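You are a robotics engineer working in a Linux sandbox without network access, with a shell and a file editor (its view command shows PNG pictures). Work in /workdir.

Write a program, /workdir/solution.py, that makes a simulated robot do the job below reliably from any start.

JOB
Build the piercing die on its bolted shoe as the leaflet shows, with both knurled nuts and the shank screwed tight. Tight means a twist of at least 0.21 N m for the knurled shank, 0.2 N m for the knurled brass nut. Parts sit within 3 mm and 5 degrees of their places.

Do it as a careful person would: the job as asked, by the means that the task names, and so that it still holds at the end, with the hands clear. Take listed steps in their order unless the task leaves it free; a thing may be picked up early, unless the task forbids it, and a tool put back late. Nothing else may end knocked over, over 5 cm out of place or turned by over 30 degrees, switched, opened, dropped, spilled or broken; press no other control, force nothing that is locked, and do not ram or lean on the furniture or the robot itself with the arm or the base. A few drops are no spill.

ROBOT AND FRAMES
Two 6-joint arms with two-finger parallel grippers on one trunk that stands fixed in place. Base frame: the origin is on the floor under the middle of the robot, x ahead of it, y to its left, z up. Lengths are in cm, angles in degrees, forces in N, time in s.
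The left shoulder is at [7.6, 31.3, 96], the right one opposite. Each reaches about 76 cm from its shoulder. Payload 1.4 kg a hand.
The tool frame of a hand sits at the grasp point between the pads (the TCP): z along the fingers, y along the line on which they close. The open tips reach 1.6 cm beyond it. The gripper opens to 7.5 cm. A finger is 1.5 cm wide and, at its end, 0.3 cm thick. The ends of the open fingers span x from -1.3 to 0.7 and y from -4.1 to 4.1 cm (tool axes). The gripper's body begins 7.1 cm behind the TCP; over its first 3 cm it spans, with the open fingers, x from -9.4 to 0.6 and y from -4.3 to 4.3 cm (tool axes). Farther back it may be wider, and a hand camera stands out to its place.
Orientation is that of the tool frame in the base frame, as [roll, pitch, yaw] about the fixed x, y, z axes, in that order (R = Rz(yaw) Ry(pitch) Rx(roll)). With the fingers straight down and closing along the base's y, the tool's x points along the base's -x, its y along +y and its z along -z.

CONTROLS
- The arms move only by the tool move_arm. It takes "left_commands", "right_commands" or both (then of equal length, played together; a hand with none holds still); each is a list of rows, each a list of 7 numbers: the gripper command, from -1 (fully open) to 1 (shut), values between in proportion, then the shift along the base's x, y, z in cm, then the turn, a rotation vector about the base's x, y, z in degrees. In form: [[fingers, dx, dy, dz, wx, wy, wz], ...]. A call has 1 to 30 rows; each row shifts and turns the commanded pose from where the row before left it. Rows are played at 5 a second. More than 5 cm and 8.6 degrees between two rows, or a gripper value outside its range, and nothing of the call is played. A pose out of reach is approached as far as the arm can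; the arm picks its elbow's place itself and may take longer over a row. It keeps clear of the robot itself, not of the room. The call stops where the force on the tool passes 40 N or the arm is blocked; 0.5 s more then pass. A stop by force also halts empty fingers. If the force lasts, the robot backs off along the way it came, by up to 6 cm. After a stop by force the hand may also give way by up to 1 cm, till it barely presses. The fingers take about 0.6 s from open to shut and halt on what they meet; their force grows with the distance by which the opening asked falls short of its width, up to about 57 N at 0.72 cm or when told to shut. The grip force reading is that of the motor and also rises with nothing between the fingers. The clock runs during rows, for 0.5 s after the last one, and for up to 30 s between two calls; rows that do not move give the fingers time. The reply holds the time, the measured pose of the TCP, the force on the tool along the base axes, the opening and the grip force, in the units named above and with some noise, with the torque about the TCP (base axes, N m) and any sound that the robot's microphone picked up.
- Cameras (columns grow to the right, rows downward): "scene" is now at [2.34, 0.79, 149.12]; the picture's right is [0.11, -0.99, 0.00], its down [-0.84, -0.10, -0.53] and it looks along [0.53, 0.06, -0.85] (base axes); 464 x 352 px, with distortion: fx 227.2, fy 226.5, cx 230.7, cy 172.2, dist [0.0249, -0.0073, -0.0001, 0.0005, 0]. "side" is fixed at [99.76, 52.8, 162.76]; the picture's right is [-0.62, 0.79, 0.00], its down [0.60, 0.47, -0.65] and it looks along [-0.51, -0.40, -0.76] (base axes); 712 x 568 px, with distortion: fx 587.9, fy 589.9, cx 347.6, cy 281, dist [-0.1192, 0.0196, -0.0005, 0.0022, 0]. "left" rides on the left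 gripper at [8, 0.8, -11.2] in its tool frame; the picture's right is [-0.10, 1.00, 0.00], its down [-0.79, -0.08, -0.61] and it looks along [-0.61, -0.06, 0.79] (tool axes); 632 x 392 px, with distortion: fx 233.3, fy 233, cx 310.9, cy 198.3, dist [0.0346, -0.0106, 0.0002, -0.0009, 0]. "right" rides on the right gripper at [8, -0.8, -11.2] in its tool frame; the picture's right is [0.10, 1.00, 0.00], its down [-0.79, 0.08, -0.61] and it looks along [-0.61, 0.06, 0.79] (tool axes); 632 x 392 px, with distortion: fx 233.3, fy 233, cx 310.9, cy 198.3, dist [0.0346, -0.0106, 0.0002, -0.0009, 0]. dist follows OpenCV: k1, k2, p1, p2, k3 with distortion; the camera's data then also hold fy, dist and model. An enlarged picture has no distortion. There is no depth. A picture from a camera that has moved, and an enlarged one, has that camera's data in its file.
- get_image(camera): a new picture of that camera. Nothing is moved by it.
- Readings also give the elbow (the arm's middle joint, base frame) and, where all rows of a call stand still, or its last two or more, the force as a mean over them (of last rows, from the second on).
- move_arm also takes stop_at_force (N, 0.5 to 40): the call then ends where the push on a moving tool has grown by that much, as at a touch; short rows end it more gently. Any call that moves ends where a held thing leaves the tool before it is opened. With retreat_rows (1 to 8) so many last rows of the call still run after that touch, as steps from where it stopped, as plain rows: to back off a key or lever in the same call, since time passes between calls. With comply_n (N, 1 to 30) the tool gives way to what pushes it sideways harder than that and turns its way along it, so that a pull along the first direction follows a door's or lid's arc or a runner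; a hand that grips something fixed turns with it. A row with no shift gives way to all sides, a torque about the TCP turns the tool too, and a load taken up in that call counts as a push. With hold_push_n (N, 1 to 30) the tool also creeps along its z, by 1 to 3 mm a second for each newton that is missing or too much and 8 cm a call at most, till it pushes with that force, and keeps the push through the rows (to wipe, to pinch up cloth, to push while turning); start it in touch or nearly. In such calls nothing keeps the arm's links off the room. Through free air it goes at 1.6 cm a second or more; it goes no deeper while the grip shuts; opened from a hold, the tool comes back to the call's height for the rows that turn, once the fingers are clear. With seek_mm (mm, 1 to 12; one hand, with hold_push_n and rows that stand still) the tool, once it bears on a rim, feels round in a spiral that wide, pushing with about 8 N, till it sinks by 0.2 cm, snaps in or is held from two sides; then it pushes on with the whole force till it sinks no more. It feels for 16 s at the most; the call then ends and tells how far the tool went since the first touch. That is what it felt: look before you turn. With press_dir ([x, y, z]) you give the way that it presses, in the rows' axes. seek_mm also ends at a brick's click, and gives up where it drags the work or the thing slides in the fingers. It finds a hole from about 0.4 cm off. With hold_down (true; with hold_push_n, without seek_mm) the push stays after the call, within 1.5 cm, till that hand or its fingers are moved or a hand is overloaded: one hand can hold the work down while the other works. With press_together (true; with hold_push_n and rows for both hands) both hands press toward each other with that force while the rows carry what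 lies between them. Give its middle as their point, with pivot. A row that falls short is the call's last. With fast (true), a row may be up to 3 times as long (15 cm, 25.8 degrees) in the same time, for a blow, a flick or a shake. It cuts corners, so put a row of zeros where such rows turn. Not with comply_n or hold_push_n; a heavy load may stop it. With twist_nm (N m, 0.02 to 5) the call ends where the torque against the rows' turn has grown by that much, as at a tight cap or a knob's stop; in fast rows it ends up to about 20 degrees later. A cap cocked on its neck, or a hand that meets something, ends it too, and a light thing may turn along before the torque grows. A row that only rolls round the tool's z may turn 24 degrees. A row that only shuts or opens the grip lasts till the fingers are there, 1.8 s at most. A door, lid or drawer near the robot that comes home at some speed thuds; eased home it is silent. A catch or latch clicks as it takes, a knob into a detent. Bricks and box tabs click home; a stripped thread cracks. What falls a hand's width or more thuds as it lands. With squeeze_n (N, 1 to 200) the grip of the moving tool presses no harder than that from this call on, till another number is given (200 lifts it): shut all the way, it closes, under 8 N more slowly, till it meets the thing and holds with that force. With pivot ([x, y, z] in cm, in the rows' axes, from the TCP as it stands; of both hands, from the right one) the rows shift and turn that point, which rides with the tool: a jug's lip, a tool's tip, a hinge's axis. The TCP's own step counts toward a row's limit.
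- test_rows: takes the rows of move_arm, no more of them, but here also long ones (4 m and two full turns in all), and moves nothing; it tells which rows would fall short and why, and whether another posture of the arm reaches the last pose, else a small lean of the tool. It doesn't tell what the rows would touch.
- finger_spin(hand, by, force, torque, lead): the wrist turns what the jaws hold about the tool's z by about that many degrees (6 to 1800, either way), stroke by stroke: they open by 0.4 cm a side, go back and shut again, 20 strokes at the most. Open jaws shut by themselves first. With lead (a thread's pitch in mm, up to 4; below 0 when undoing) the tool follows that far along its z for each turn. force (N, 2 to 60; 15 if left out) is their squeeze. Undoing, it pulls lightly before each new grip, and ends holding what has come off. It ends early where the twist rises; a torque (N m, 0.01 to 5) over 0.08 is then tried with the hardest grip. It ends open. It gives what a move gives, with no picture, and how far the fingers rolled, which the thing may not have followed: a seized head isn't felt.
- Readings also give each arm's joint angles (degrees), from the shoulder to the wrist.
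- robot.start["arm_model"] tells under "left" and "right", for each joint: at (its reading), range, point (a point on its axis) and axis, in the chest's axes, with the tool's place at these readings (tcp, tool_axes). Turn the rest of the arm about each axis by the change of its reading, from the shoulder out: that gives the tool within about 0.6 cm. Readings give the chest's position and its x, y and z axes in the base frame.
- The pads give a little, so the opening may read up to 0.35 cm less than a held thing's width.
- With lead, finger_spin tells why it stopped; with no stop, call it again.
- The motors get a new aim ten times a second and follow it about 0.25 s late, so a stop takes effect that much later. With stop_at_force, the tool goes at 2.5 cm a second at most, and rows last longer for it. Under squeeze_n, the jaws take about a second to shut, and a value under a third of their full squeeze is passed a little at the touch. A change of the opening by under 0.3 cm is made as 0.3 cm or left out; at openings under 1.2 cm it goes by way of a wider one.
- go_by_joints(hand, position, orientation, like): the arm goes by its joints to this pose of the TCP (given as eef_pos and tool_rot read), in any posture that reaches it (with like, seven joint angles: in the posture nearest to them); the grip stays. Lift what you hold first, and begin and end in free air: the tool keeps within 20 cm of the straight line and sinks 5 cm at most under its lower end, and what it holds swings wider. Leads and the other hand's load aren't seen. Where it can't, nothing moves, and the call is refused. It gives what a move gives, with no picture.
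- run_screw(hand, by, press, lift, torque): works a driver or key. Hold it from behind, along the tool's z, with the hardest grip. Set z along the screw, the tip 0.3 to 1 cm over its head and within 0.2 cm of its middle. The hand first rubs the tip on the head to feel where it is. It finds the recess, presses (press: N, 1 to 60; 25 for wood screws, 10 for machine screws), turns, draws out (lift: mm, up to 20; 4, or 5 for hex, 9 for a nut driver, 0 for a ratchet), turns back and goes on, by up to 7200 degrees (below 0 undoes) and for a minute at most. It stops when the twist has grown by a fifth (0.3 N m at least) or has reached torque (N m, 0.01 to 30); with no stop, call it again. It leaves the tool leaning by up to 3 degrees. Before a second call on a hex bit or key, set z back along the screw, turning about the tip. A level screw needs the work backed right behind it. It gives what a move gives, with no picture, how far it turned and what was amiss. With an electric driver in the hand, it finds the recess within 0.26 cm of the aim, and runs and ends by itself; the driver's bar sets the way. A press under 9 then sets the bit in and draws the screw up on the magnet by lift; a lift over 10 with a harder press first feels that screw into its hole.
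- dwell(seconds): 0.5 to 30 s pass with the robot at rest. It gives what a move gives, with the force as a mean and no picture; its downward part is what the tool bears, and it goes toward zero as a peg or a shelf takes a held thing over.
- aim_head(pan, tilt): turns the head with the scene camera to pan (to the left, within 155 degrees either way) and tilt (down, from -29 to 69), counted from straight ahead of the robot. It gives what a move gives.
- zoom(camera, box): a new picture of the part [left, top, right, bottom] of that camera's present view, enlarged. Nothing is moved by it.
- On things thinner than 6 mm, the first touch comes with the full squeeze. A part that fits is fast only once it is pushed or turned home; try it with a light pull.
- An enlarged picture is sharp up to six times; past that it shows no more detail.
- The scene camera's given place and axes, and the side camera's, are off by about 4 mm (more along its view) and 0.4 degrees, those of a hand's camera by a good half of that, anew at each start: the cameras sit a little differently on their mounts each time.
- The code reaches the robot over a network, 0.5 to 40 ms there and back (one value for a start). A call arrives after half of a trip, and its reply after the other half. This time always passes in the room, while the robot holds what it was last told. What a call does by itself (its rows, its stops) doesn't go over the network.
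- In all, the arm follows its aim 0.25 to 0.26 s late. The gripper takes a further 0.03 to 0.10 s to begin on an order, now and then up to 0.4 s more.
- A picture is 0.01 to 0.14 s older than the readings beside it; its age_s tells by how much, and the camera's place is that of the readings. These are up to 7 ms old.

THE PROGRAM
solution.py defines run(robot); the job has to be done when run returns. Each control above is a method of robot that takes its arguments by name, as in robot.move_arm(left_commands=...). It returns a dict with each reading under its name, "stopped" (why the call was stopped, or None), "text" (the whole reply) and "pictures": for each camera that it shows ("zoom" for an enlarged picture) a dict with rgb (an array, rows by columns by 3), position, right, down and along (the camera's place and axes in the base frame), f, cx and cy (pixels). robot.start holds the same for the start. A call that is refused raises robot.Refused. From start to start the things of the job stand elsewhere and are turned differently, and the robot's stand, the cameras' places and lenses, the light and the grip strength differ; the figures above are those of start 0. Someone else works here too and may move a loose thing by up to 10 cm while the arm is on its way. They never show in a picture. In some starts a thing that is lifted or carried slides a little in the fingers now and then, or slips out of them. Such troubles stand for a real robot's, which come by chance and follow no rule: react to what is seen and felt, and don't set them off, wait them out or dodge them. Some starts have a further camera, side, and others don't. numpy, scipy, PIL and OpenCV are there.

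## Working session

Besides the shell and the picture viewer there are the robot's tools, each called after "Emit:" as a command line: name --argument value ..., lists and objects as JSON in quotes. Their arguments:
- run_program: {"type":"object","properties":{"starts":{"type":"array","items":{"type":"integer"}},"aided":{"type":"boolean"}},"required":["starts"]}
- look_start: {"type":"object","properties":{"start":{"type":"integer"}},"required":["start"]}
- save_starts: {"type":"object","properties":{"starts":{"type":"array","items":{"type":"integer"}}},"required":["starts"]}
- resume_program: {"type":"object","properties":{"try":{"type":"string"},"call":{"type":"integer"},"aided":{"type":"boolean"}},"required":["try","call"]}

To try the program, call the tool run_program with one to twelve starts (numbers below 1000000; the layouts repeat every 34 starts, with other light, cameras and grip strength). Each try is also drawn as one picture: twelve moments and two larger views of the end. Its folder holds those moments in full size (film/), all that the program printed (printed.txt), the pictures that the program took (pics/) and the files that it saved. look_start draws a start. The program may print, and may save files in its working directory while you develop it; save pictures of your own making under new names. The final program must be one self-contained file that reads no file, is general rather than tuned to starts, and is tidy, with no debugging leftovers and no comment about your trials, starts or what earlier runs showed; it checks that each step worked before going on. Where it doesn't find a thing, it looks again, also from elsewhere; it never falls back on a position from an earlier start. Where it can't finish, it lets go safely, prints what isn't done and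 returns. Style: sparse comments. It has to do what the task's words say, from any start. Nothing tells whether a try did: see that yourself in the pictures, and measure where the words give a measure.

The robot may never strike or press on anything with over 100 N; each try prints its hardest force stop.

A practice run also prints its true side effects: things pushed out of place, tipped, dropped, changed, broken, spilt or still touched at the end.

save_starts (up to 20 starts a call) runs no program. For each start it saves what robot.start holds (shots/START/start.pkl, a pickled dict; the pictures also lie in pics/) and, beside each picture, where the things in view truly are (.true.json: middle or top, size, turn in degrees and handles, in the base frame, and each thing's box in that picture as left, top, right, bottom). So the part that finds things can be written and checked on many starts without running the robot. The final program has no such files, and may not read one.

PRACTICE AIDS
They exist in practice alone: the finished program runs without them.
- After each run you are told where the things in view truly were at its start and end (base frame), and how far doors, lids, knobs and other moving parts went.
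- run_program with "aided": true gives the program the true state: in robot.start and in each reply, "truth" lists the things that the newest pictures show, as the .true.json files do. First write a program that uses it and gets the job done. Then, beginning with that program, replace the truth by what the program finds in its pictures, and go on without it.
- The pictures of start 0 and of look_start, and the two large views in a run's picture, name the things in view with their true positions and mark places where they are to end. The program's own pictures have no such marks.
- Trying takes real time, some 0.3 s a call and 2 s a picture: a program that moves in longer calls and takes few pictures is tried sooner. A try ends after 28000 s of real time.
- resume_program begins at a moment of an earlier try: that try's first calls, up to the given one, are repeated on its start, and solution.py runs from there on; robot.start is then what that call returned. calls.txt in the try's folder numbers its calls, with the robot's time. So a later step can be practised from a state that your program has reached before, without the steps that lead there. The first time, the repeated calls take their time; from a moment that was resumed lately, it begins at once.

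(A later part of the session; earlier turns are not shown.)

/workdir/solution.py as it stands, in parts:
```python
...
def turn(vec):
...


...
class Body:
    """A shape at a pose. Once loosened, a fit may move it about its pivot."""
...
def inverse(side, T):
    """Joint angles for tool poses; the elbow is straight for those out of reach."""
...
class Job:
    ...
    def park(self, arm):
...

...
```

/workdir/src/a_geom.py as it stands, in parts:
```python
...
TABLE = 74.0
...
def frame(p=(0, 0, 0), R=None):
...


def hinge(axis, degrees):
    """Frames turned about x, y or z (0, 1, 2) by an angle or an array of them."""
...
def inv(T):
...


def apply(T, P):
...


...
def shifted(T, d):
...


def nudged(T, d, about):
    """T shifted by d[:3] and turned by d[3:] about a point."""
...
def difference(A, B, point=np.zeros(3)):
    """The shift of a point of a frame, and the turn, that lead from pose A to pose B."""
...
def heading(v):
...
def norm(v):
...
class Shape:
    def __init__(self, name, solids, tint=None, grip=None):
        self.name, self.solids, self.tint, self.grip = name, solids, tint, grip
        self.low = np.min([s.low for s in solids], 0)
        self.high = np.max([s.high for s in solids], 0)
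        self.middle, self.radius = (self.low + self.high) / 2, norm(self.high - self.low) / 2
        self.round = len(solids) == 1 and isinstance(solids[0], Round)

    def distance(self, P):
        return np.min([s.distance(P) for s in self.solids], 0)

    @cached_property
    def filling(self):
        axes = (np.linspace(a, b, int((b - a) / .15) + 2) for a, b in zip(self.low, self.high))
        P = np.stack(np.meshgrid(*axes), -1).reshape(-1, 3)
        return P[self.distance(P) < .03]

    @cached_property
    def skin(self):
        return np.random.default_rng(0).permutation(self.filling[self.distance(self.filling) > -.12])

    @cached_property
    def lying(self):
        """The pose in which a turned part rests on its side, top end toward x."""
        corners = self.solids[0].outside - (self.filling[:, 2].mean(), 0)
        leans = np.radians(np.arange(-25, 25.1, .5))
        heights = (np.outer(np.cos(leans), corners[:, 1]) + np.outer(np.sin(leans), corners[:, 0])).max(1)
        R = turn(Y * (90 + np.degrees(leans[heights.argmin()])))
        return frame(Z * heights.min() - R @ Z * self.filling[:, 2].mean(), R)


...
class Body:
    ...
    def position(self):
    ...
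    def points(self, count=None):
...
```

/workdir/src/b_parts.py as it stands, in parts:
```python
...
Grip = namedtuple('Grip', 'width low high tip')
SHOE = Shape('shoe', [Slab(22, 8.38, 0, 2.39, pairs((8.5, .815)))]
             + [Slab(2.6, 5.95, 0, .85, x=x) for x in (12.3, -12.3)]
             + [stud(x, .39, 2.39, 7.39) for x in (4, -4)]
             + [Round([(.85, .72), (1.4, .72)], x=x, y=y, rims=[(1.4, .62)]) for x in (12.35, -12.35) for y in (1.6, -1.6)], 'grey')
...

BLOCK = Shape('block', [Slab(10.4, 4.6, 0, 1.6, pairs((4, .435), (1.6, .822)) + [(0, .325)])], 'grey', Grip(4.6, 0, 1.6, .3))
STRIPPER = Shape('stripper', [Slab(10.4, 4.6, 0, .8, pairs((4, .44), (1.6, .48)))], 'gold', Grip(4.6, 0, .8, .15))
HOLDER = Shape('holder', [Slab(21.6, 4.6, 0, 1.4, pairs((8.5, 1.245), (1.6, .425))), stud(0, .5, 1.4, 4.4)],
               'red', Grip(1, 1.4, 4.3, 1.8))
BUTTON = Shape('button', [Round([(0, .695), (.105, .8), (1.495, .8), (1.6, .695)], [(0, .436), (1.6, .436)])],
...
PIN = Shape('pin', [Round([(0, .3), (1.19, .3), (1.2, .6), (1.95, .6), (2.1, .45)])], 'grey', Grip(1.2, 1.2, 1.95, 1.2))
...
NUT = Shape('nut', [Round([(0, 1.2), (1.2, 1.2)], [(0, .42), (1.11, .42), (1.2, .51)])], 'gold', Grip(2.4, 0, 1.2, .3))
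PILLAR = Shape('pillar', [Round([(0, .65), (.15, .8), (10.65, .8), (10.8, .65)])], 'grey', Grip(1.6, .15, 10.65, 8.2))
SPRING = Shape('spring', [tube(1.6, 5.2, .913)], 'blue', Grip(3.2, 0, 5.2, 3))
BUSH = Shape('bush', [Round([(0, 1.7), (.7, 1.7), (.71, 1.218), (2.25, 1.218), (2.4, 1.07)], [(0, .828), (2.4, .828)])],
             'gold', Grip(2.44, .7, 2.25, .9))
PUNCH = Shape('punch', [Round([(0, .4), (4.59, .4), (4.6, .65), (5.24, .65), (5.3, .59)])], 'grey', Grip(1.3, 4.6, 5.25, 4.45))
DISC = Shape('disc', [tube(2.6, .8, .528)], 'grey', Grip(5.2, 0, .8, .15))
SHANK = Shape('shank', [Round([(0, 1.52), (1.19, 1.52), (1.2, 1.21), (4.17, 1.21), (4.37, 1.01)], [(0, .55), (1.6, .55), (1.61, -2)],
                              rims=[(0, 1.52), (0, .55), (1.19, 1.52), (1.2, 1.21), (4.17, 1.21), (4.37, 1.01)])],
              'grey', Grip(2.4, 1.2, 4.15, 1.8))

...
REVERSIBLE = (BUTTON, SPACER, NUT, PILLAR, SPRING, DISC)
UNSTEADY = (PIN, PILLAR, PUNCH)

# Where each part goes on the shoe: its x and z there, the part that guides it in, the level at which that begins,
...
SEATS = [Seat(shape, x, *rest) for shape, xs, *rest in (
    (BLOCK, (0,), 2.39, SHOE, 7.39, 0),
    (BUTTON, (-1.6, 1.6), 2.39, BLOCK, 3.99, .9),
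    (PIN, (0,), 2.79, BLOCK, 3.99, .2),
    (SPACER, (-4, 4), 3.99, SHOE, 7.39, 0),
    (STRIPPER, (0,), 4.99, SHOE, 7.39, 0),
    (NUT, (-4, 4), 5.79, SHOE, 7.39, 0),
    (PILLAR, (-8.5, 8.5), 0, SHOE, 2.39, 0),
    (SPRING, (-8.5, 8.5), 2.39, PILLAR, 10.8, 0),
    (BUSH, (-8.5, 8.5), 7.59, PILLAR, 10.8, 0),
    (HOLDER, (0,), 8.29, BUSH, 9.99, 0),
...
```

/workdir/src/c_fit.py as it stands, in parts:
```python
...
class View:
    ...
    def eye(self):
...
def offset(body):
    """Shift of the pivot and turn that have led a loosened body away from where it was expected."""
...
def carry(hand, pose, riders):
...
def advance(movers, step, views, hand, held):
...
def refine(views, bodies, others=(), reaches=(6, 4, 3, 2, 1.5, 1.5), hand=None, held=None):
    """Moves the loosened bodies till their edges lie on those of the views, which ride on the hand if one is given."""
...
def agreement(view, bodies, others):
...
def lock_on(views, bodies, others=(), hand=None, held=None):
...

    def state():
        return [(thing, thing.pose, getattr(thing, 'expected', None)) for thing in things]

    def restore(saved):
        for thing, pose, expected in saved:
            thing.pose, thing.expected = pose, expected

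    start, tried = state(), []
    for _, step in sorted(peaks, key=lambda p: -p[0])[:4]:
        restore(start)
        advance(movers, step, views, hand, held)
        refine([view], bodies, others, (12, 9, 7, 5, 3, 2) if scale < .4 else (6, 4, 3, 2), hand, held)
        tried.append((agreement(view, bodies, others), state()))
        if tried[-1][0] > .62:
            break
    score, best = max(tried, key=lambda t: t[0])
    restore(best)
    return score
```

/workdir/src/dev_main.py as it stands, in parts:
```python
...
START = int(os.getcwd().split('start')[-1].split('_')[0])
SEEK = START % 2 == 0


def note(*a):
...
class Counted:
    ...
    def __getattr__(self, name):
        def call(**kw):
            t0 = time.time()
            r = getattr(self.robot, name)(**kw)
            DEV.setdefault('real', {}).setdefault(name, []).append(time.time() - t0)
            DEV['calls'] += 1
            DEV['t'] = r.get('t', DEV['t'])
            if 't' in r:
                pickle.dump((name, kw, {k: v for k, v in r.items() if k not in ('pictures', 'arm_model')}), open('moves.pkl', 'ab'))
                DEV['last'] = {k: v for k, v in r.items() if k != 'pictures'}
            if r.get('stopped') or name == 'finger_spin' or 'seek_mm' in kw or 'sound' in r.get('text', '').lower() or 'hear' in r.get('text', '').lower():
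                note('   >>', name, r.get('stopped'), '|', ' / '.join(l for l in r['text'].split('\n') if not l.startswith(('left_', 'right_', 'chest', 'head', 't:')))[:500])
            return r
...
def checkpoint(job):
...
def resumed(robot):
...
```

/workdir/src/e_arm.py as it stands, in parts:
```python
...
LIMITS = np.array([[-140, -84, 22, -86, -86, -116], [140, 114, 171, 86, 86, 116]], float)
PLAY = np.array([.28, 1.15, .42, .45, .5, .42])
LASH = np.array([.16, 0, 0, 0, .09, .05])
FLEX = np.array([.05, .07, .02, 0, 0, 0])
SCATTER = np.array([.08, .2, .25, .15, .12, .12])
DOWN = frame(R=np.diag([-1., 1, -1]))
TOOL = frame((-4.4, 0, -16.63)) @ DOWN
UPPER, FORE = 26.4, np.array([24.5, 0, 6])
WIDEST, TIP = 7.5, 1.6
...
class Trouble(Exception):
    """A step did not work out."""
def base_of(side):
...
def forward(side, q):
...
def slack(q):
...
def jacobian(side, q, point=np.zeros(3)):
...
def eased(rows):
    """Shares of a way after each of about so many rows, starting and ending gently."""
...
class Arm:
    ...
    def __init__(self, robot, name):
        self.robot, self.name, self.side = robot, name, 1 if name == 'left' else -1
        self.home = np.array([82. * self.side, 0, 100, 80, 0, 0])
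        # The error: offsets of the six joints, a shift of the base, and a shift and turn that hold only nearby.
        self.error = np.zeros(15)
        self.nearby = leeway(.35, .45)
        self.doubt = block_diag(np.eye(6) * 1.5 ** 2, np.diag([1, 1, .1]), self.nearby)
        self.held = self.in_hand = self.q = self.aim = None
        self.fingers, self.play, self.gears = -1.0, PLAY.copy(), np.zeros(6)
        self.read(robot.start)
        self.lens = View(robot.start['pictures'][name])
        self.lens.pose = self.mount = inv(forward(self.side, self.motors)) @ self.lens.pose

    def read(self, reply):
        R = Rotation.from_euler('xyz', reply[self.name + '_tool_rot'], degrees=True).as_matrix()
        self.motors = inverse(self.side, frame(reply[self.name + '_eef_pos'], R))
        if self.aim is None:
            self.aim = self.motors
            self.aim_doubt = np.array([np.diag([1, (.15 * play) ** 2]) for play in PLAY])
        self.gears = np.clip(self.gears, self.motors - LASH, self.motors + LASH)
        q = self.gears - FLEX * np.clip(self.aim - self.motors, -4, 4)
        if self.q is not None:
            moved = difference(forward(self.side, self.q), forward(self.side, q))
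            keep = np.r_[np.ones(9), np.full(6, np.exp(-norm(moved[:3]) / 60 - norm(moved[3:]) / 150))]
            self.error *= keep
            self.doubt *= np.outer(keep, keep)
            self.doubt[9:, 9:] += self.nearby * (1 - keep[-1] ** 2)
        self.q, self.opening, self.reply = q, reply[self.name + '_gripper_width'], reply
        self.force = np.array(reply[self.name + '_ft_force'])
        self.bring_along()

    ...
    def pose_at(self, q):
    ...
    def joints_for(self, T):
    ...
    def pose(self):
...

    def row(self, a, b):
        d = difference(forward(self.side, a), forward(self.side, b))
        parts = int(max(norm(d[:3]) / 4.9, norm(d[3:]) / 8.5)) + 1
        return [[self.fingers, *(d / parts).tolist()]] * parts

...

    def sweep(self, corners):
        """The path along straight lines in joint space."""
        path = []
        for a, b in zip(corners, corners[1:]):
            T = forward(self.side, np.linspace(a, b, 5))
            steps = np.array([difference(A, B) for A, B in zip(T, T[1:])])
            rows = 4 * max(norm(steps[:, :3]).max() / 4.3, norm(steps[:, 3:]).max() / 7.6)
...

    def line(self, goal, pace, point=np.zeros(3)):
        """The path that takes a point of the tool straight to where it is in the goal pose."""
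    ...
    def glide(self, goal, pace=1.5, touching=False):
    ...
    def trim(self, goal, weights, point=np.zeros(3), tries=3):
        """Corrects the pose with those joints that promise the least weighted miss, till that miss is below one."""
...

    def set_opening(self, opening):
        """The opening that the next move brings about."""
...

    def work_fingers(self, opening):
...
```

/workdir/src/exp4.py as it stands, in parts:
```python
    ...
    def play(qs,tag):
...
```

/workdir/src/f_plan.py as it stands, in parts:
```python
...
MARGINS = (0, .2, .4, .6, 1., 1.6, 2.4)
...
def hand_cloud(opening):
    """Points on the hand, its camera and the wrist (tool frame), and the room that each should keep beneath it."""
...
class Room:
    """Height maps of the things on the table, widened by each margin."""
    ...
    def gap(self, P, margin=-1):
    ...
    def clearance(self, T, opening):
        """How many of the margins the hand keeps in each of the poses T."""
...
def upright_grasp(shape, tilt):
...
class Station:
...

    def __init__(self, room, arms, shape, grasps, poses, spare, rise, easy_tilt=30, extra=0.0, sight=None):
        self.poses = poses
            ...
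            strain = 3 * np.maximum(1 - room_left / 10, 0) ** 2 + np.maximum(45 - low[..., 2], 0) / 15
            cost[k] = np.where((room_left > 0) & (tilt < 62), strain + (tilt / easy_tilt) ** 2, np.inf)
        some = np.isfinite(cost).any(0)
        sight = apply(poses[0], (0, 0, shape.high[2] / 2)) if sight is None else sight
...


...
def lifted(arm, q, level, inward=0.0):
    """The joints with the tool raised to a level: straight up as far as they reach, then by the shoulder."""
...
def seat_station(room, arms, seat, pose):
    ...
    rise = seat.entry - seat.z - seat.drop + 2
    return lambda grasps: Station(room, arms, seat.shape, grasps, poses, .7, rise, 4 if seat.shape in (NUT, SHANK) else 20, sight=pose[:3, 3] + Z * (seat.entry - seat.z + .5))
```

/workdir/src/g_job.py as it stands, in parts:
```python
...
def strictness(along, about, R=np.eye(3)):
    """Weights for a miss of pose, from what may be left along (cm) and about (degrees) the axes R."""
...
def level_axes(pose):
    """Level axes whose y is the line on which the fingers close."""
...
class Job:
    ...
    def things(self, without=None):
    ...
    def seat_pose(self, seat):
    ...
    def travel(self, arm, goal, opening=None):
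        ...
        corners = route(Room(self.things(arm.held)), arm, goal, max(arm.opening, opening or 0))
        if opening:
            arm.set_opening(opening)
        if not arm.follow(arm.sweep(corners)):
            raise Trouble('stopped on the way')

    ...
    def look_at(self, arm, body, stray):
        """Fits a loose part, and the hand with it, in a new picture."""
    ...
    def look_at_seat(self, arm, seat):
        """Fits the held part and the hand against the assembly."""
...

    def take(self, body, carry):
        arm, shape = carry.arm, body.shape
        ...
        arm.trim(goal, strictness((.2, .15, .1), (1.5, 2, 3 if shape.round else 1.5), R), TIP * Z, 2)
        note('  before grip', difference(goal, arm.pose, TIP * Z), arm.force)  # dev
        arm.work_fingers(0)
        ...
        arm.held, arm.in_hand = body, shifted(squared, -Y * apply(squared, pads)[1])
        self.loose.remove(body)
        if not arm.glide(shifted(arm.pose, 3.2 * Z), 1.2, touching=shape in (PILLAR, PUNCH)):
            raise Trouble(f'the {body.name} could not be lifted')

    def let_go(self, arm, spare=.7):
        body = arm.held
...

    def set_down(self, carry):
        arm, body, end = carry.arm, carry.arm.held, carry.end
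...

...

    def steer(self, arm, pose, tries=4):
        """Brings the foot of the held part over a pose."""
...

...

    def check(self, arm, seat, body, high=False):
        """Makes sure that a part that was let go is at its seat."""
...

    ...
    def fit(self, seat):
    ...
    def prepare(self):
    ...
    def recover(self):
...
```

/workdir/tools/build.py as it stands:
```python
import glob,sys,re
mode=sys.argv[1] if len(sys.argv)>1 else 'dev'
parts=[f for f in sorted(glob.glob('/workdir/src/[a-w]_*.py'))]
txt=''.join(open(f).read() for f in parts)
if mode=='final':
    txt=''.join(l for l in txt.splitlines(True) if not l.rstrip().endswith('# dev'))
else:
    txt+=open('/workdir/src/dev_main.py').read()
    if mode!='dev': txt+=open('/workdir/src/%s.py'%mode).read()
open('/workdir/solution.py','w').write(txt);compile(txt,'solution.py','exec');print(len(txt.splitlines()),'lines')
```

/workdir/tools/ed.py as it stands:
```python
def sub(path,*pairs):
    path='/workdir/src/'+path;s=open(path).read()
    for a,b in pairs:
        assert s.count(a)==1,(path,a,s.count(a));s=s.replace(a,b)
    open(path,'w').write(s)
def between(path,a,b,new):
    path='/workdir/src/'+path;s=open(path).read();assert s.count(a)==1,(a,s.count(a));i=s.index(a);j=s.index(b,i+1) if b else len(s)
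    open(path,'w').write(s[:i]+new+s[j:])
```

View /workdir/pics/m.png

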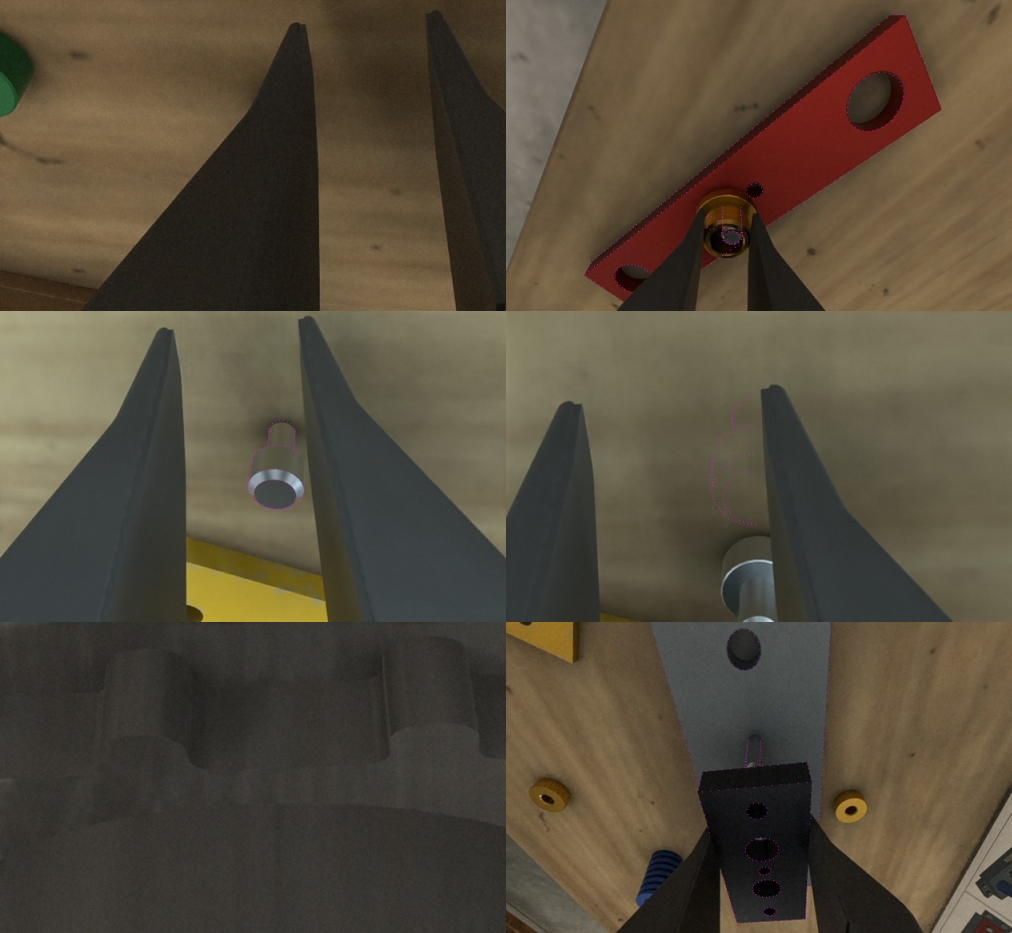

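```bash
cd /workdir; cat > /tmp/e.py <<'E'
exec(open('/workdir/tools/ed.py').read())
sub('e_arm.py',
("SCATTER = np.array([.08, .2, .25, .15, .12, .12])\n","SCATTER = np.array([.08, .2, .25, .15, .12, .12])\nSTIFFNESS = np.array([80, 80, 80, 10, 10, 10])\n"),
("        self.held = self.in_hand = self.q = self.aim = None\n        self.fingers, self.play, self.gears = -1.0, PLAY.copy(), np.zeros(6)\n",
 "        self.held = self.in_hand = self.q = self.command = None\n        self.fingers, self.load, self.gears = -1.0, 0.0, np.zeros(6)\n        # A joint comes to rest at its command plus its bias and sag, short by its play.\n        self.bias, self.play = np.zeros(6), PLAY.copy()\n        self.joint_doubt = np.array([np.diag([0, (.15 * play) ** 2]) for play in PLAY])\n"),
("""        if self.aim is None:
            self.aim = self.motors
            self.aim_doubt = np.array([np.diag([1, (.15 * play) ** 2]) for play in PLAY])
""","""        if self.command is None or reply.get('stopped') or 'out of reach' in reply.get('text', ''):
            self.command = self.motors
            self.joint_doubt[:, 0, 0] += 1
"""),
("np.clip(self.aim - self.motors, -4, 4)","np.clip(self.command - self.motors, -5, 5)"))
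between('e_arm.py',"    def row(self, a, b):","    def sweep(self",'''    def rows_to(self, command, fast=False):
        command = np.clip(command, LIMITS[0] - OVERRUN, LIMITS[1] + OVERRUN)
        d, self.command = difference(forward(self.side, self.command), forward(self.side, command)), command
        parts = int(max(norm(d[:3]) / 4.9, norm(d[3:]) / 8.5) / (3 if fast else 1)) + 1
        return [[self.fingers, *(d / parts).tolist()]] * parts

    def send(self, rows, **options):
        for k in range(0, len(rows), 30):
            self.read(self.robot.move_arm(**{self.name + '_commands': rows[k:k + 30]}, **options))
            if self.reply['stopped']:
                return False
        return True

    def sag(self, q):
        if not self.load:
            return np.zeros(6)
        rise = jacobian(self.side, q, apply(self.in_hand, self.held.shape.centre))[2] / 100
        return -np.degrees(np.degrees(rise) * self.load / STIFFNESS)

    def follow(self, path, touching=False, opening=None, **options):
        """Leads the joints along a path, each aimed ahead by its play, after the fingers if an opening is given."""
        rows, start, last, rest, way = [], self.q, self.q, self.motors, np.zeros(6)
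        if opening is not None:
            self.set_opening(opening)
            rows.append([self.fingers] + [0.] * 6)
        for q in path:
            going = abs(q - last) > .3 * SCATTER
            way, last = np.where(going, np.sign(q - last), way), np.where(going, q, last)
            lead = self.play * way - self.bias - self.sag(q)
            self.gears = np.where(going, q + FLEX * lead, self.gears)
            rest = np.where(going, self.gears + LASH * way, rest)
            rows += self.rows_to(rest + lead, 'fast' in options)
        self.gears = self.gears - 2 * LASH * way * (abs(last - start) > 1)
        expected = self.command - lead
        if not self.send(rows, **options):
            return False
        self.lag = expected - self.motors
        self.joint_doubt[:, 0, 0] += np.minimum(.02 + .01 * abs(self.q - start).max(), .3) ** 2
        for j in np.flatnonzero(way * (not touching)):
            h, P = np.array([1, -way[j]]), self.joint_doubt[j]
            gain = P @ h / (h @ P @ h + SCATTER[j] ** 2)
            self.bias[j] -= gain[0] * self.lag[j]
            self.play[j] = np.clip(self.play[j] - gain[1] * self.lag[j], .4 * PLAY[j], 2 * PLAY[j])
            self.joint_doubt[j] = P - np.outer(gain, h @ P) + np.diag([0, .01 * PLAY[j]]) ** 2
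        note('      move', way.astype(int), 'lag', self.lag, 'bias', self.bias, 'play', self.play)  # dev
        return True

    def bear(self, load):
        self.joint_doubt[:, 0, 0] += (.3 * self.sag(self.q)) ** 2
        self.load = load
        self.joint_doubt[:, 0, 0] += (.3 * self.sag(self.q)) ** 2

''')
sub('e_arm.py',("PLAY = np.array(","OVERRUN = np.array([4, 2, 6, 1.5, 1.5, 1.5])\nPLAY = np.array("),
("    def set_opening(self, opening):","""    def shoulder_way(self, q, point):
        \"\"\"How the shoulder turns, and how the pose changes at a point of the tool, for each cm that this point rises by it.\"\"\"
        way = jacobian(self.side, q + self.error[:6], point)[:, 1]
        return np.eye(6)[1] / way[2], way / way[2]

    def dip(self, depth, point, touching=True):
        \"\"\"Lowers a point of the tool by the shoulder alone, whose arc does not stray as a straight way does.\"\"\"
        step = -depth * self.shoulder_way(self.q, point)[0]
        return self.follow(self.q + np.outer(eased(abs(depth) / .5), step), touching)

    def set_opening(self, opening):"""))
sub('a_geom.py',("    def __init__(self, name, solids, tint=None, grip=None):\n        self.name, self.solids, self.tint, self.grip = name, solids, tint, grip\n",
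 "    def __init__(self, name, solids, tint=None, grip=None, weight=0.0):\n        self.name, self.solids, self.tint, self.grip, self.weight = name, solids, tint, grip, weight\n"),
("    @cached_property\n    def skin(self):","    @cached_property\n    def centre(self):\n        return self.filling.mean(0)\n\n    @cached_property\n    def skin(self):"),
("corners = self.solids[0].outside - (self.filling[:, 2].mean(), 0)","corners = self.solids[0].outside - (self.centre[2], 0)"),
("R @ Z * self.filling[:, 2].mean(), R)","R @ Z * self.centre[2], R)"))
sub('b_parts.py',("Grip(4.6, 0, 1.6, .3))","Grip(4.6, 0, 1.6, .3), 5.2)"),("Grip(4.6, 0, .8, .15))","Grip(4.6, 0, .8, .15), 2)"),("Grip(1, 1.4, 4.3, 1.8))","Grip(1, 1.4, 4.3, 1.8), 6)"),
("Grip(1.6, .15, 10.65, 8.2))","Grip(1.6, .15, 10.65, 8.2), 1.7)"),("Grip(3.2, 0, 5.2, 3))","Grip(3.2, 0, 5.2, 3), 1)"),("Grip(2.44, .7, 2.25, .9))","Grip(2.44, .7, 2.25, 1.2), .7)"),
("Grip(5.2, 0, .8, .15))","Grip(5.2, 0, .8, .15), 1.3)"),("Grip(2.4, 1.2, 4.15, 1.8))","Grip(2.4, 1.2, 4.15, 2), 1.6)"),
("(PILLAR, (-8.5, 8.5), 0, SHOE","(PILLAR, (-8.5, 8.5), .4, SHOE"),("2.39, PILLAR, 10.8","2.39, PILLAR, 11.2"),("7.59, PILLAR, 10.8","7.59, PILLAR, 11.2"),
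("UNSTEADY = (PIN, PILLAR, PUNCH)","UNSTEADY = (PIN, PILLAR, PUNCH)\nTHREADED = (NUT, SHANK)"))

between('c_fit.py',"    start, tried = state(), []","    score, best = max(tried",'''    start, tried = state(), []
    for _, step in sorted(peaks, key=lambda p: -p[0])[:5] + [(0, 0 * draws[0])]:
        restore(start)
        advance(movers, step, views, hand, held)
        refine([view], bodies, others, (12, 9, 7, 5, 3, 2) if scale < .4 else (6, 4, 3, 2), hand, held)
        strain = sum(offset(b) @ np.linalg.solve(b.give, offset(b)) for b in movers if b is hand or len(movers) == 1)
        tried.append((agreement(view, bodies, others) - min(.004 * strain, .1), state()))
        if tried[-1][0] > .8:
            break
''')

between('g_job.py',"    def take(self, body, carry):","        note('  before grip'",'''    def widest_opening(self, body, goal):
        """The opening that leaves the fingers the most room, both to a part and to the things around it."""
        room, openings = Room(self.things(body)), np.minimum(body.shape.grip.width + np.array([3, 2, 1.2]), WIDEST)
        return max(openings, key=lambda w: min((w - body.shape.grip.width) / 2, np.r_[-1, MARGINS][room.clearance(goal[None], w)[0]]))

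    def take(self, body, carry):
        arm, shape, goal = carry.arm, body.shape, carry.start @ carry.grasp
        opening = self.widest_opening(body, goal)
        cloud, sink = hand_cloud(WIDEST)
        close = min(body.points()[:, 2].max() - apply(goal, TIP * Z)[2] + .9, 2.4)
        above = max(-(Room(self.things()).gap(apply(goal, cloud)) - sink).min() + 2.5, close + 1.5)
        self.travel(arm, lifted(arm, arm.joints_for(goal), goal[2, 3] + above), WIDEST)
        goal = self.look_at(arm, body, .6) @ goal
        arm.set_opening(opening)
        for height in [4.5] * int(above > 7.5) + [close]:
            arm.glide(shifted(goal, height * Z), 2.5)
            goal = self.look_at(arm, body, .1) @ goal
        R, spare = level_axes(goal), (opening - shape.grip.width) / 2
        arm.trim(shifted(goal, close * Z), strictness((.3, .25 * spare, .6), (1.5, 2, 3 if shape.round else 1.5), R), TIP * Z, 2)
        arm.glide(goal, .8, touching=True)
        arm.trim(goal, strictness((.2, .15, .12), (1.5, 2, 3 if shape.round else 1.5), R), TIP * Z, 3)
''')
sub('g_job.py',("        self.loose.remove(body)\n","        self.loose.remove(body)\n        arm.bear(shape.weight)\n"),
("        if opening:\n            arm.set_opening(opening)\n","        if opening:\n            arm.set_opening(max(opening, arm.opening))\n"))
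between('g_job.py',"    def let_go(self","    def set_down",'''    def let_go(self, arm, spare=.9):
        body = arm.held
        if arm.load > 1.9:
            arm.bear(0.0)
            arm.follow([arm.q], touching=True)
        arm.bear(0.0)
        arm.held = None
        self.withdraw(arm, body, body.shape.grip.width + spare)
        return body

    def withdraw(self, arm, body, opening):
        level = arm.pose[2, 3] + max(body.points()[:, 2].max() - apply(arm.pose, TIP * Z)[2] + 1.2, 2)
        for _ in range(2):
            if arm.pose[2, 3] < level - .7:
                arm.follow(arm.sweep([arm.q, lifted(arm, arm.q, arm.pose[2, 3] + 1.2), lifted(arm, arm.q, level)]), opening=opening)

''')
between('g_job.py',"    def steer(self","    def check(self",'''    def aim(self, arm, mouth, height, exact):
        """The pose from which a dip brings the held part into a mouth, and the weights for a miss of it."""
        shape, q = arm.held.shape, arm.joints_for(mouth @ inv(arm.in_hand))
        step, way = arm.shoulder_way(q, arm.in_hand[:3, 3])
        weights = strictness((exact, exact, .35), (1.2, 1.2, 8) if shape.round else (1.2, 1.2, np.degrees(exact / shape.radius) * 1.2))
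        return arm.pose_at(q + height * step), weights @ (np.eye(6) - np.outer(way * (1, 1, 0, 1, 1, 1), np.eye(6)[2]))

    def lower(self, arm, pose, pace=.4):
        """Lowers the held part to a pose and tells how far above it that has ended."""
        arm.follow(arm.line(pose @ inv(arm.in_hand), pace, arm.in_hand[:3, 3]), touching=True)
        note('  lowered', difference(pose, arm.held.pose), arm.force, arm.reply['stopped'] or '')  # dev
        return arm.held.position[2] - pose[2, 3]

    def enter(self, arm, seat, like):
        """Dips the held part at the mouth of its seat, and aims anew, till it sinks in."""
        exact = .03 if seat.shape in (PIN, PUNCH) else .06
        goal = shifted(self.mouth(seat, like), (2.5 if seat.shape is HOLDER else 1.8) * Z) @ inv(arm.in_hand)
        self.travel(arm, arm.joints_for(goal))
        self.look_at_seat(arm, seat)
        arm.glide(self.aim(arm, self.mouth(seat, like), .9, exact)[0], 1)
        for attempt in range(10):
            for _ in range(3 if attempt or exact < .05 else 1):
                self.look_at_seat(arm, seat)
                mouth, foot = self.mouth(seat, like), arm.in_hand[:3, 3]
                goal, weights = self.aim(arm, mouth, .75, exact)
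                note('  hover', difference(goal, arm.pose, foot), '%.1f' % norm(weights @ difference(arm.pose, goal, foot)))  # dev
                if norm(weights @ difference(arm.pose, goal, foot)) < 1.3:
                    break
                arm.trim(goal, weights, foot, 5)
                note('  steered', difference(goal, arm.pose, foot), '%.1f' % norm(weights @ difference(arm.pose, goal, foot)))  # dev
            for depth in (.7, 1.3):
                arm.dip(arm.held.position[2] - mouth[2, 3] + depth, foot)
                note('  dipped', difference(mouth, arm.held.pose), arm.force)  # dev
                if arm.held.position[2] - mouth[2, 3] < -.45:
                    return
            self.look_at_seat(arm, seat)
            miss = difference(self.mouth(seat, like), arm.held.pose)
            note('  probed', miss)  # dev
            if miss[2] < -.35 or seat.shape is SHANK and norm(miss[:2]) < .1:
                return
            arm.dip(miss[2] - .75, foot)
        raise Trouble(f'the {seat.shape.name} did not go in')

    def insert(self, carry, seat):
        arm = carry.arm
        self.enter(arm, seat, carry.end)
        if seat.shape in THREADED:
            return self.screw(arm, seat)
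        home = shifted(self.mouth(seat, carry.end), (seat.z + seat.drop - seat.entry) * Z)
        for press in (.1, .8):
            if arm.held.position[2] - home[2, 3] > .3:
                self.lower(arm, shifted(home, -press * Z), .8)
        body = self.let_go(arm)
        self.check(arm, seat, body)

    def stroke_poses(self, arm, body, tip):
        """The longest clockwise run of tool poses around an upright part, with the finger tips at a height."""
        room, options = Room(self.things(body)), []
        for tilt in range(15, 36, 5):
            grasp = shifted(upright_grasp(body.shape, tilt), (tip - body.shape.grip.tip) * Z)
            poses = frame(body.position) @ hinge(2, heading(body.position - base_of(arm.side)) + np.arange(120, -121, -4)) @ grasp
            joints = arm.joints_for(poses)
            fine = (slack(joints) > 1) & (joints[:, 2] > 26) & (room.clearance(poses, body.shape.grip.width + 1.6) > 0)
            run = max(np.split(np.arange(len(fine)), np.flatnonzero(~fine)), key=len)[1:]
            options.append((len(run) - tilt / 4, tilt, poses[run]))
        return max(options)[2]

    def screw(self, arm, seat):
        body, width = arm.held, seat.shape.grip.width
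        checkpoint(self)  # dev
        turns = [nudged(arm.pose, np.r_[0, 0, -.15 * min(a / 30, 1), 0, 0, -a], body.position) for a in range(6, 220, 6)]
        path = arm.joints_for(np.array(turns))
        path = path[:np.r_[(slack(path) < 0), True].argmax()]
        arm.bear(0.0)
        if len(path):
            arm.follow(path, True, width - .25)
        note('  first stroke', len(path) * 6, arm.opening, arm.reply[arm.name + '_grasp_force'], difference(self.seat_pose(seat), body.pose)[:5])  # dev
        arm.held = None
        arm.work_fingers(width + 1.6)
        self.check(arm, seat, body, True)
        self.built.pop(seat)
        total, stalls = 0, 0
        for k in range(24):
            body.pose = frame(body.position)
            left = body.position[2] - TABLE - seat.z
            poses = self.stroke_poses(arm, body, max(.45 - left, 0) if seat.shape is NUT else 2)
            path = arm.joints_for(poses)
            arm.follow(arm.sweep([arm.q, path[0]]) if k == 0 else [*path[::-6], path[0]], opening=width + 1.6, **({'fast': True} if k else {}))
            arm.trim(poses[0], strictness((.3, .25, .2), (3, 3, 10), level_axes(poses[0])), TIP * Z, 2)
            self.check(arm, seat, body, True)
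            self.built.pop(seat)
            note('  back', difference(poses[0], arm.pose, TIP * Z))  # dev
            arm.follow([*path[2::5], path[-1]], True, width - .25, fast=True)
            total += 4 * (len(path) - 1)
            note('  stroke', k, total, 'left %.2f' % left, arm.opening, arm.reply[arm.name + '_grasp_force'], arm.reply[arm.name + '_moment'], difference(poses[-1], arm.pose, TIP * Z))  # dev
            stalls += left < .08
            if stalls == 2:
                break
        checkpoint(self)  # dev
        middle = len(path) // 3
        arm.follow([*path[:middle:-6], path[middle]], opening=width + 1.6, fast=True)
        arm.trim(poses[middle], strictness((.2, .15, .2), (3, 3, 10), level_axes(poses[middle])), TIP * Z, 2)
        arm.work_fingers(0)
        for k in range(3):
            turns = [nudged(arm.pose, np.r_[0, 0, 0, 0, 0, -a], body.position) for a in np.arange(1, 20, 1.)]
            q = arm.q
            done = arm.follow(arm.joints_for(np.array(turns)), True, twist_nm=.25 + .1 * k)
            note('  tighten', arm.q - q, arm.reply[arm.name + '_moment'], arm.opening)  # dev
        self.withdraw(arm, body, width + 1.6)
        self.check(arm, seat, body, True)

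''')
sub('f_plan.py',("easy_tilt=30, extra=0.0, sight=None):","easy_tilt=30, extra=0.0, sight=None, wound=False):"),
("            cost[k] = np.where((room_left > 0) & (tilt < 62), strain + (tilt / easy_tilt) ** 2, np.inf)\n",
 "            strain = strain + wound * np.maximum(60 - low[..., 5], 0) / 60\n            cost[k] = np.where((room_left > 0) & (tilt < 62), strain + (tilt / easy_tilt) ** 2, np.inf)\n"),
("4 if seat.shape in (NUT, SHANK) else 20, sight=pose[:3, 3] + Z * (seat.entry - seat.z + .5))","20,\n                                  sight=pose[:3, 3] + Z * (seat.entry - seat.z + .5), wound=seat.shape in THREADED)"))
sub('dev_main.py',("SEEK = START % 2 == 0\n",""),("if r.get('stopped') or name == 'finger_spin' or 'seek_mm' in kw or","if r.get('stopped') or 'out of reach' in r.get('text', '') or"))
E
python3 /tmp/e.py
cat > src/x_try.py <<'E'


def run(robot):
    robot = Counted(robot)
    try:
        job = resumed(robot)
        if not job:
            job = Job(robot)
            job.prepare()
        upper = START in (6, 0)
        for seat in SEATS:
            if (SEATS.index(seat) > 8) != upper:
                continue
            for attempt in range(2):
                if seat not in job.built:
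                    checkpoint(job)
                    try:
                        job.fit(seat)
                    except Trouble as e:
                        note('TROUBLE', e)
                        job.recover()
            if seat not in job.built or seat.shape is NUT:
                break
        checkpoint(job)
    except Exception:
        traceback.print_exc(file=sys.stdout)
E
python3 tools/build.py x_try; python3 - <<'E'
exec(open('/workdir/tools/lib.py').read())
for k,s in enumerate(SEATS): print(k,s.shape.name,end='; ')
E
```

```text
1885 lines
0 block; 1 button; 2 button; 3 pin; 4 spacer; 5 spacer; 6 stripper; 7 nut; 8 nut; 9 pillar; 10 pillar; 11 spring; 12 spring; 13 bush; 14 bush; 15 holder; 16 punch; 17 punch; 18 disc; 19 shank; 
```

```bash
cd /workdir; cat /tmp/p.py; cat > tools/fake.py <<'E'
# dry run of solution.py with a friction-only arm and perfect vision: python3 tools/fake.py START
import sys,os,pickle,numpy as np
S=int(sys.argv[1]);d='/tmp/fake_start%d'%S;os.system('rm -rf %s;mkdir -p %s'%(d,d));os.chdir(d)
out=sys.stdout
G={'__name__':'sol'};exec(compile(open('/workdir/solution.py').read(),'/workdir/solution.py','exec'),G);globals().update({k:v for k,v in G.items() if k[0]!='_'})
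rng=np.random.default_rng(S)
class Fake:
    Refused=ValueError
    def __init__(s):
        s.start=pickle.load(open('/workdir/shots/%d/start.pkl'%S,'rb'));s.t=0
        s.cmd={n:frame(s.start[n+'_eef_pos'],Rotation.from_euler('xyz',s.start[n+'_tool_rot'],degrees=True).as_matrix()) for n in('left','right')}
        s.q={n:inverse(1 if n=='left' else -1,s.cmd[n]) for n in s.cmd};s.w={n:7.5 for n in s.cmd};s.width=0
    def move_arm(s,**kw):
        r=dict(stopped=None,text='')
        for n in s.cmd:
            side=1 if n=='left' else -1;rows=kw.get(n+'_commands',[]);assert len(rows)<=30
            arm=JOB[0].arms[n=='right']
            for row in rows:
                k=3 if kw.get('fast') else 1
                assert norm(row[1:4])<=5*k and norm(row[4:])<=8.6*k and -1<=row[0]<=1 and all(type(x) in(float,int) for x in row),row
                s.cmd[n]=frame(s.cmd[n][:3,3]+row[1:4],turn(row[4:])@s.cmd[n][:3,:3]);a=inverse(side,s.cmd[n])+arm.sag(s.q[n])
                p=PLAY+rng.normal(size=6)*SCATTER*.7;s.q[n]=np.clip(s.q[n],a-abs(p),a+abs(p));s.t+=.2
                s.w[n]=max((1-row[0])*3.75,s.width-.05)
            T=forward(side,s.q[n]);r.update({n+'_eef_pos':T[:3,3],n+'_tool_rot':Rotation.from_matrix(T[:3,:3]).as_euler('xyz',degrees=True),n+'_gripper_width':s.w[n],n+'_ft_force':[0,0,0],n+'_moment':[0,0,0],n+'_grasp_force':50})
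        s.t+=.5;r['t']=s.t;return r
    def zoom(s,camera,box): return dict(pictures=dict(zoom=s.start['pictures'][camera]))
R=Fake();JOB=[]
def lock(views,bodies,others=(),hand=None,held=None):
    for b in [*bodies,hand]:
        if b is not None and b.give is not None: b.spread=b.give*.05
    return .9
G.update(lock_on=lock,refine=lambda views,bodies,others=(),reaches=0,hand=None,held=None:lock(views,bodies,others,hand),agreement=lambda *a:.9,trace=lambda *a:0,checkpoint=lambda j:0)
def survey(self):
    JOB[:]=[self]
    for arm in self.arms: self.park(arm)
    if self.shoe: return
    corners,found=pickle.load(open('/workdir/shots/%d/found.pkl'%S,'rb'));found=[Body(G['SH'][n],T) for n,T in found]
    self.corners=corners;self.shoe=next(b for b in found if b.name=='shoe');self.fixtures=[b for b in found if b.name in('rack','leaflet')];self.loose=[b for b in found if b.shape.grip]
Job.survey=survey
_take=Job.take
def take(self,body,*a): R.width=body.shape.grip.width;return _take(self,body,*a)
Job.take=take
G['run'](R)
E
python3 tools/fake.py 6; grep -v "   move" /tmp/fake_start6/log.txt | cut -c1-170 | tail -60
```

```text
exec(open('/workdir/tools/lib.py').read())
class Rb: pass
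def tilt_of(G): return np.degrees(np.arctan2(G[0,2],-G[2,2]))
for s in map(int,sys.argv[1:]):
    t0=time.time()
    rb=Rb();rb.start=pickle.load(open(f'/workdir/shots/{s}/start.pkl','rb'));arms=[Arm(rb,'left'),Arm(rb,'right')]
    B=[Body(SH[n],p) for n,p in pickle.load(open(f'/workdir/shots/{s}/found.pkl','rb'))]
    shoe=[b for b in B if b.shape is SHOE][0];loose=[b for b in B if b.shape.grip]
    y=shoe.position[1];corners=np.array([[23,y-64,74],[85,y-64,74],[85,y+64,74],[23,y+64,74.]])
    out=[]
    for seat in SEATS:
        pose=shoe.pose@frame((seat.x,0,seat.z));txt=seat.shape.name[:4]
        for k in range(4):
            opts=[]
            for b in loose:
                if b.shape is seat.shape:
                    room=Room([o for o in B if o is not b]);c=plan_carry(room,corners,arms,b,seat_station(room,arms,seat,pose))
                    if c: opts.append((c.cost,len(opts),c,b))
            if not opts: txt+=' NONE';b=[b for b in loose if b.shape is seat.shape][0];txt+=str(b.position.round());b.pose=pose;loose.remove(b);break
            _,_,c,b=min(opts);b.pose=c.end;txt+=' %s%.0f:%.1f'%(c.arm.name[0],tilt_of(c.grasp),c.cost)
            if c.final: b.pose=pose;loose.remove(b);break
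        if 'NONE' in txt or txt.count(':')>1 or c.cost>3.5: out.append(txt)
    print(s,'%.0fs'%(time.time()-t0),' | '.join(out))
1 0 mount [  7.89   0.85 -11.18]
2 0 mount [  7.95  -0.9  -11.22]
Traceback (most recent call last):
  File "/workdir/solution.py", line 1868, in run
    job.prepare()
    ~~~~~~~~~~~^^
  File "/workdir/solution.py", line 1775, in prepare
    self.survey()
    ~~~~~~~~~~~^^
  File "/workdir/tools/fake.py", line 37, in survey
    corners,found=pickle.load(open('/workdir/shots/%d/found.pkl'%S,'rb'));found=[Body(G['SH'][n],T) for n,T in found]
    ^^^^^^^^^^^^^
ValueError: too many values to unpack (expected 2)
```

```bash
cd /workdir; python3 - <<'E'
s=open('tools/fake.py').read()
s=s.replace("corners,found=pickle.load","found=pickle.load").replace("    self.corners=corners;self.shoe=next(b for b in found if b.name=='shoe');","    self.shoe=next(b for b in found if b.name=='shoe');y=self.shoe.position[1];self.corners=np.array([[23,y-64,74],[85,y-64,74],[85,y+64,74],[23,y+64,74.]]);")
open('tools/fake.py','w').write(s)
E
for s in 6 7; do python3 tools/fake.py $s; grep -v "   move" /tmp/fake_start$s/log.txt | cut -c1-170 | tail -42; done
```

```text
288 354   back [ 0.05  0.02  0.09 -0.18 -0.05  0.15]
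289 357   stroke 11 1728 left 0.78 2.35 50 [0, 0, 0] [-0.05 -0.1  -0.09 -0.   -0.12 -0.33]
291 359   check shank 0.90 [0.   0.   0.78 0.   0.   0.  ] hand [0. 0. 0. 0. 0. 0.]
291 359   back [-0.05 -0.14  0.03  0.04 -0.19 -0.27]
292 361   stroke 12 1872 left 0.78 2.35 50 [0, 0, 0] [-0.07  0.17 -0.06  0.26  0.29  0.12]
294 364   check shank 0.90 [0.   0.   0.78 0.   0.   0.  ] hand [0. 0. 0. 0. 0. 0.]
294 364   back [-0.03  0.03 -0.02  0.03  0.12  0.09]
295 366   stroke 13 2016 left 0.78 2.35 50 [0, 0, 0] [ 0.22  0.    0.17 -0.25 -0.49 -0.02]
297 368   check shank 0.90 [0.   0.   0.78 0.   0.   0.  ] hand [0. 0. 0. 0. 0. 0.]
297 368   back [ 0.16 -0.03  0.07 -0.15 -0.28  0.06]
298 370   stroke 14 2160 left 0.78 2.35 50 [0, 0, 0] [-0.12  0.07  0.03  0.1   0.23  0.08]
300 373   check shank 0.90 [0.   0.   0.78 0.   0.   0.  ] hand [0. 0. 0. 0. 0. 0.]
300 373   back [-0.09  0.1  -0.11  0.13  0.29  0.02]
301 375   stroke 15 2304 left 0.78 2.35 50 [0, 0, 0] [ 0.1  -0.06  0.26 -0.3  -0.36 -0.03]
303 377   check shank 0.90 [0.   0.   0.78 0.   0.   0.  ] hand [0. 0. 0. 0. 0. 0.]
303 377   back [-0.04 -0.06 -0.03  0.04 -0.01 -0.07]
304 380   stroke 16 2448 left 0.78 2.35 50 [0, 0, 0] [ 0.09  0.04  0.35 -0.08 -0.43 -0.02]
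306 382   check shank 0.90 [0.   0.   0.78 0.   0.   0.  ] hand [0. 0. 0. 0. 0. 0.]
306 382   back [-0.02  0.07 -0.07  0.13  0.14 -0.03]
307 384   stroke 17 2592 left 0.78 2.35 50 [0, 0, 0] [ 0.1  -0.13  0.19 -0.25 -0.44 -0.06]
309 387   check shank 0.90 [0.   0.   0.78 0.   0.   0.  ] hand [0. 0. 0. 0. 0. 0.]
309 387   back [ 0.1   0.03  0.17 -0.16 -0.2   0.15]
310 389   stroke 18 2736 left 0.78 2.35 50 [0, 0, 0] [ 0.11 -0.15  0.37 -0.44 -0.52 -0.1 ]
312 391   check shank 0.90 [0.   0.   0.78 0.   0.   0.  ] hand [0. 0. 0. 0. 0. 0.]
312 391   back [ 0.   -0.09  0.13 -0.2  -0.12 -0.01]
313 393   stroke 19 2880 left 0.78 2.35 50 [0, 0, 0] [-0.06  0.04 -0.03  0.04  0.09 -0.04]
315 396   check shank 0.90 [0.   0.   0.78 0.   0.   0.  ] hand [0. 0. 0. 0. 0. 0.]
315 396   back [-0.06  0.03 -0.    0.14  0.07 -0.12]
316 398   stroke 20 3024 left 0.78 2.35 50 [0, 0, 0] [-0.06  0.11 -0.22  0.23  0.26 -0.  ]
318 400   check shank 0.90 [0.   0.   0.78 0.   0.   0.  ] hand [0. 0. 0. 0. 0. 0.]
318 400   back [ 0.17 -0.04 -0.03 -0.27 -0.16  0.17]
319 403   stroke 21 3168 left 0.78 2.35 50 [0, 0, 0] [-0.19 -0.05 -0.15  0.15  0.19 -0.32]
322 406   check shank 0.90 [0.   0.   0.78 0.   0.   0.  ] hand [0. 0. 0. 0. 0. 0.]
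322 406   back [ 0.04 -0.03 -0.12  0.39 -0.38 -0.17]
323 408   stroke 22 3312 left 0.78 2.35 50 [0, 0, 0] [ 0.03  0.06  0.01  0.12 -0.11  0.08]
325 410   check shank 0.90 [0.   0.   0.78 0.   0.   0.  ] hand [0. 0. 0. 0. 0. 0.]
325 410   back [ 0.12  0.    0.12 -0.11 -0.26  0.15]
326 413   stroke 23 3456 left 0.78 2.35 50 [0, 0, 0] [-0.09  0.03 -0.1   0.11  0.19 -0.1 ]
330 420   tighten [  1.9   -2.07   3.07  -4.17 -10.31 -18.42] [0, 0, 0] 2.35
331 424   tighten [  2.03   0.36  -1.24   1.36 -10.92 -18.23] [0, 0, 0] 2.35
332 429   tighten [  1.86   2.95  -6.06   6.97 -10.2  -18.84] [0, 0, 0] 2.35
334 430   check shank 0.90 [0.   0.   0.78 0.   0.   0.  ] hand [0. 0. 0. 0. 0. 0.]
208 273   back [ 0.08 -0.04  0.05 -0.14 -0.22  0.01]
209 276   stroke 11 2688 left 0.44 2.35 50 [0, 0, 0] [ 0.09  0.15  0.33  0.25 -0.37 -0.02]
211 279   check nut 0.90 [0.   0.   0.44 0.   0.   0.  ] hand [0. 0. 0. 0. 0. 0.]
211 279   back [ 0.09 -0.06  0.01  0.02 -0.09 -0.18]
212 282   stroke 12 2912 left 0.44 2.35 50 [0, 0, 0] [-0.04  0.02 -0.18 -0.21  0.03  0.13]
214 285   check nut 0.90 [0.   0.   0.44 0.   0.   0.  ] hand [0. 0. 0. 0. 0. 0.]
214 285   back [-0.05 -0.04  0.01 -0.09  0.14 -0.01]
215 288   stroke 13 3136 left 0.44 2.35 50 [0, 0, 0] [ 0.16  0.12  0.07  0.21 -0.34 -0.  ]
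218 291   check nut 0.90 [0.   0.   0.44 0.   0.   0.  ] hand [0. 0. 0. 0. 0. 0.]
218 291   back [ 0.08  0.01  0.07  0.02  0.13 -0.02]
219 295   stroke 14 3360 left 0.44 2.35 50 [0, 0, 0] [ 0.1   0.09  0.42  0.2  -0.44  0.16]
221 297   check nut 0.90 [0.   0.   0.44 0.   0.   0.  ] hand [0. 0. 0. 0. 0. 0.]
221 297   back [ 0.01 -0.09  0.06 -0.13 -0.11  0.02]
222 301   stroke 15 3584 left 0.44 2.35 50 [0, 0, 0] [ 0.08  0.11  0.12  0.16 -0.23  0.05]
224 303   check nut 0.90 [0.   0.   0.44 0.   0.   0.  ] hand [0. 0. 0. 0. 0. 0.]
224 303   back [ 0.03  0.05  0.14  0.17 -0.1   0.1 ]
225 307   stroke 16 3808 left 0.44 2.35 50 [0, 0, 0] [-0.12  0.02 -0.16 -0.18  0.15 -0.02]
228 310   check nut 0.90 [0.   0.   0.44 0.   0.   0.  ] hand [0. 0. 0. 0. 0. 0.]
228 310   back [-0.02 -0.07 -0.1  -0.09  0.1   0.2 ]
229 313   stroke 17 4032 left 0.44 2.35 50 [0, 0, 0] [-0.25 -0.05 -0.3  -0.33  0.46  0.01]
231 316   check nut 0.90 [0.   0.   0.44 0.   0.   0.  ] hand [0. 0. 0. 0. 0. 0.]
231 316   back [-0.07 -0.01 -0.15 -0.02  0.25 -0.  ]
232 319   stroke 18 4256 left 0.44 2.35 50 [0, 0, 0] [-0.05  0.04  0.11 -0.05 -0.14 -0.14]
234 322   check nut 0.90 [0.   0.   0.44 0.   0.   0.  ] hand [0. 0. 0. 0. 0. 0.]
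234 322   back [ 0.05  0.05  0.08  0.13 -0.1  -0.11]
235 325   stroke 19 4480 left 0.44 2.35 50 [0, 0, 0] [-0.02 -0.02  0.04 -0.11 -0.09  0.01]
237 328   check nut 0.90 [0.   0.   0.44 0.   0.   0.  ] hand [0. 0. 0. 0. 0. 0.]
237 328   back [-0.11 -0.17  0.1  -0.19  0.21 -0.06]
238 331   stroke 20 4704 left 0.44 2.35 50 [0, 0, 0] [ 0.16  0.25  0.01  0.21 -0.53  0.11]
240 334   check nut 0.90 [0.   0.   0.44 0.   0.   0.  ] hand [0. 0. 0. 0. 0. 0.]
240 334   back [-0.02 -0.   -0.18 -0.03  0.11  0.06]
241 337   stroke 21 4928 left 0.44 2.35 50 [0, 0, 0] [ 0.01  0.01 -0.08 -0.16 -0.11 -0.04]
243 340   check nut 0.90 [0.   0.   0.44 0.   0.   0.  ] hand [0. 0. 0. 0. 0. 0.]
243 340   back [-0.02 -0.11 -0.04 -0.18  0.11 -0.15]
244 343   stroke 22 5152 left 0.44 2.35 50 [0, 0, 0] [ 0.09  0.15  0.14  0.18 -0.34  0.2 ]
247 347   check nut 0.90 [0.   0.   0.44 0.   0.   0.  ] hand [0. 0. 0. 0. 0. 0.]
247 347   back [-0.03 -0.04 -0.07 -0.01  0.04  0.18]
248 350   stroke 23 5376 left 0.44 2.35 50 [0, 0, 0] [ 0.03 -0.04  0.15 -0.09 -0.19 -0.11]
251 357   tighten [  0.15  -0.77   1.86  -2.94  -4.27 -18.55] [0, 0, 0] 2.35
252 362   tighten [  0.14  -0.22   0.62  -0.82  -4.66 -18.47] [0, 0, 0] 2.35
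253 366   tighten [  0.14   0.63  -1.09   1.31  -4.59 -18.63] [0, 0, 0] 2.35
255 367   check nut 0.90 [0.   0.   0.44 0.   0.   0.  ] hand [0. 0. 0. 0. 0. 0.]
```

```bash
cd /workdir; sed -i 's/for k in range(24):/for k in range(17):/' src/g_job.py; python3 tools/build.py x_try
```

```text
1885 lines
```

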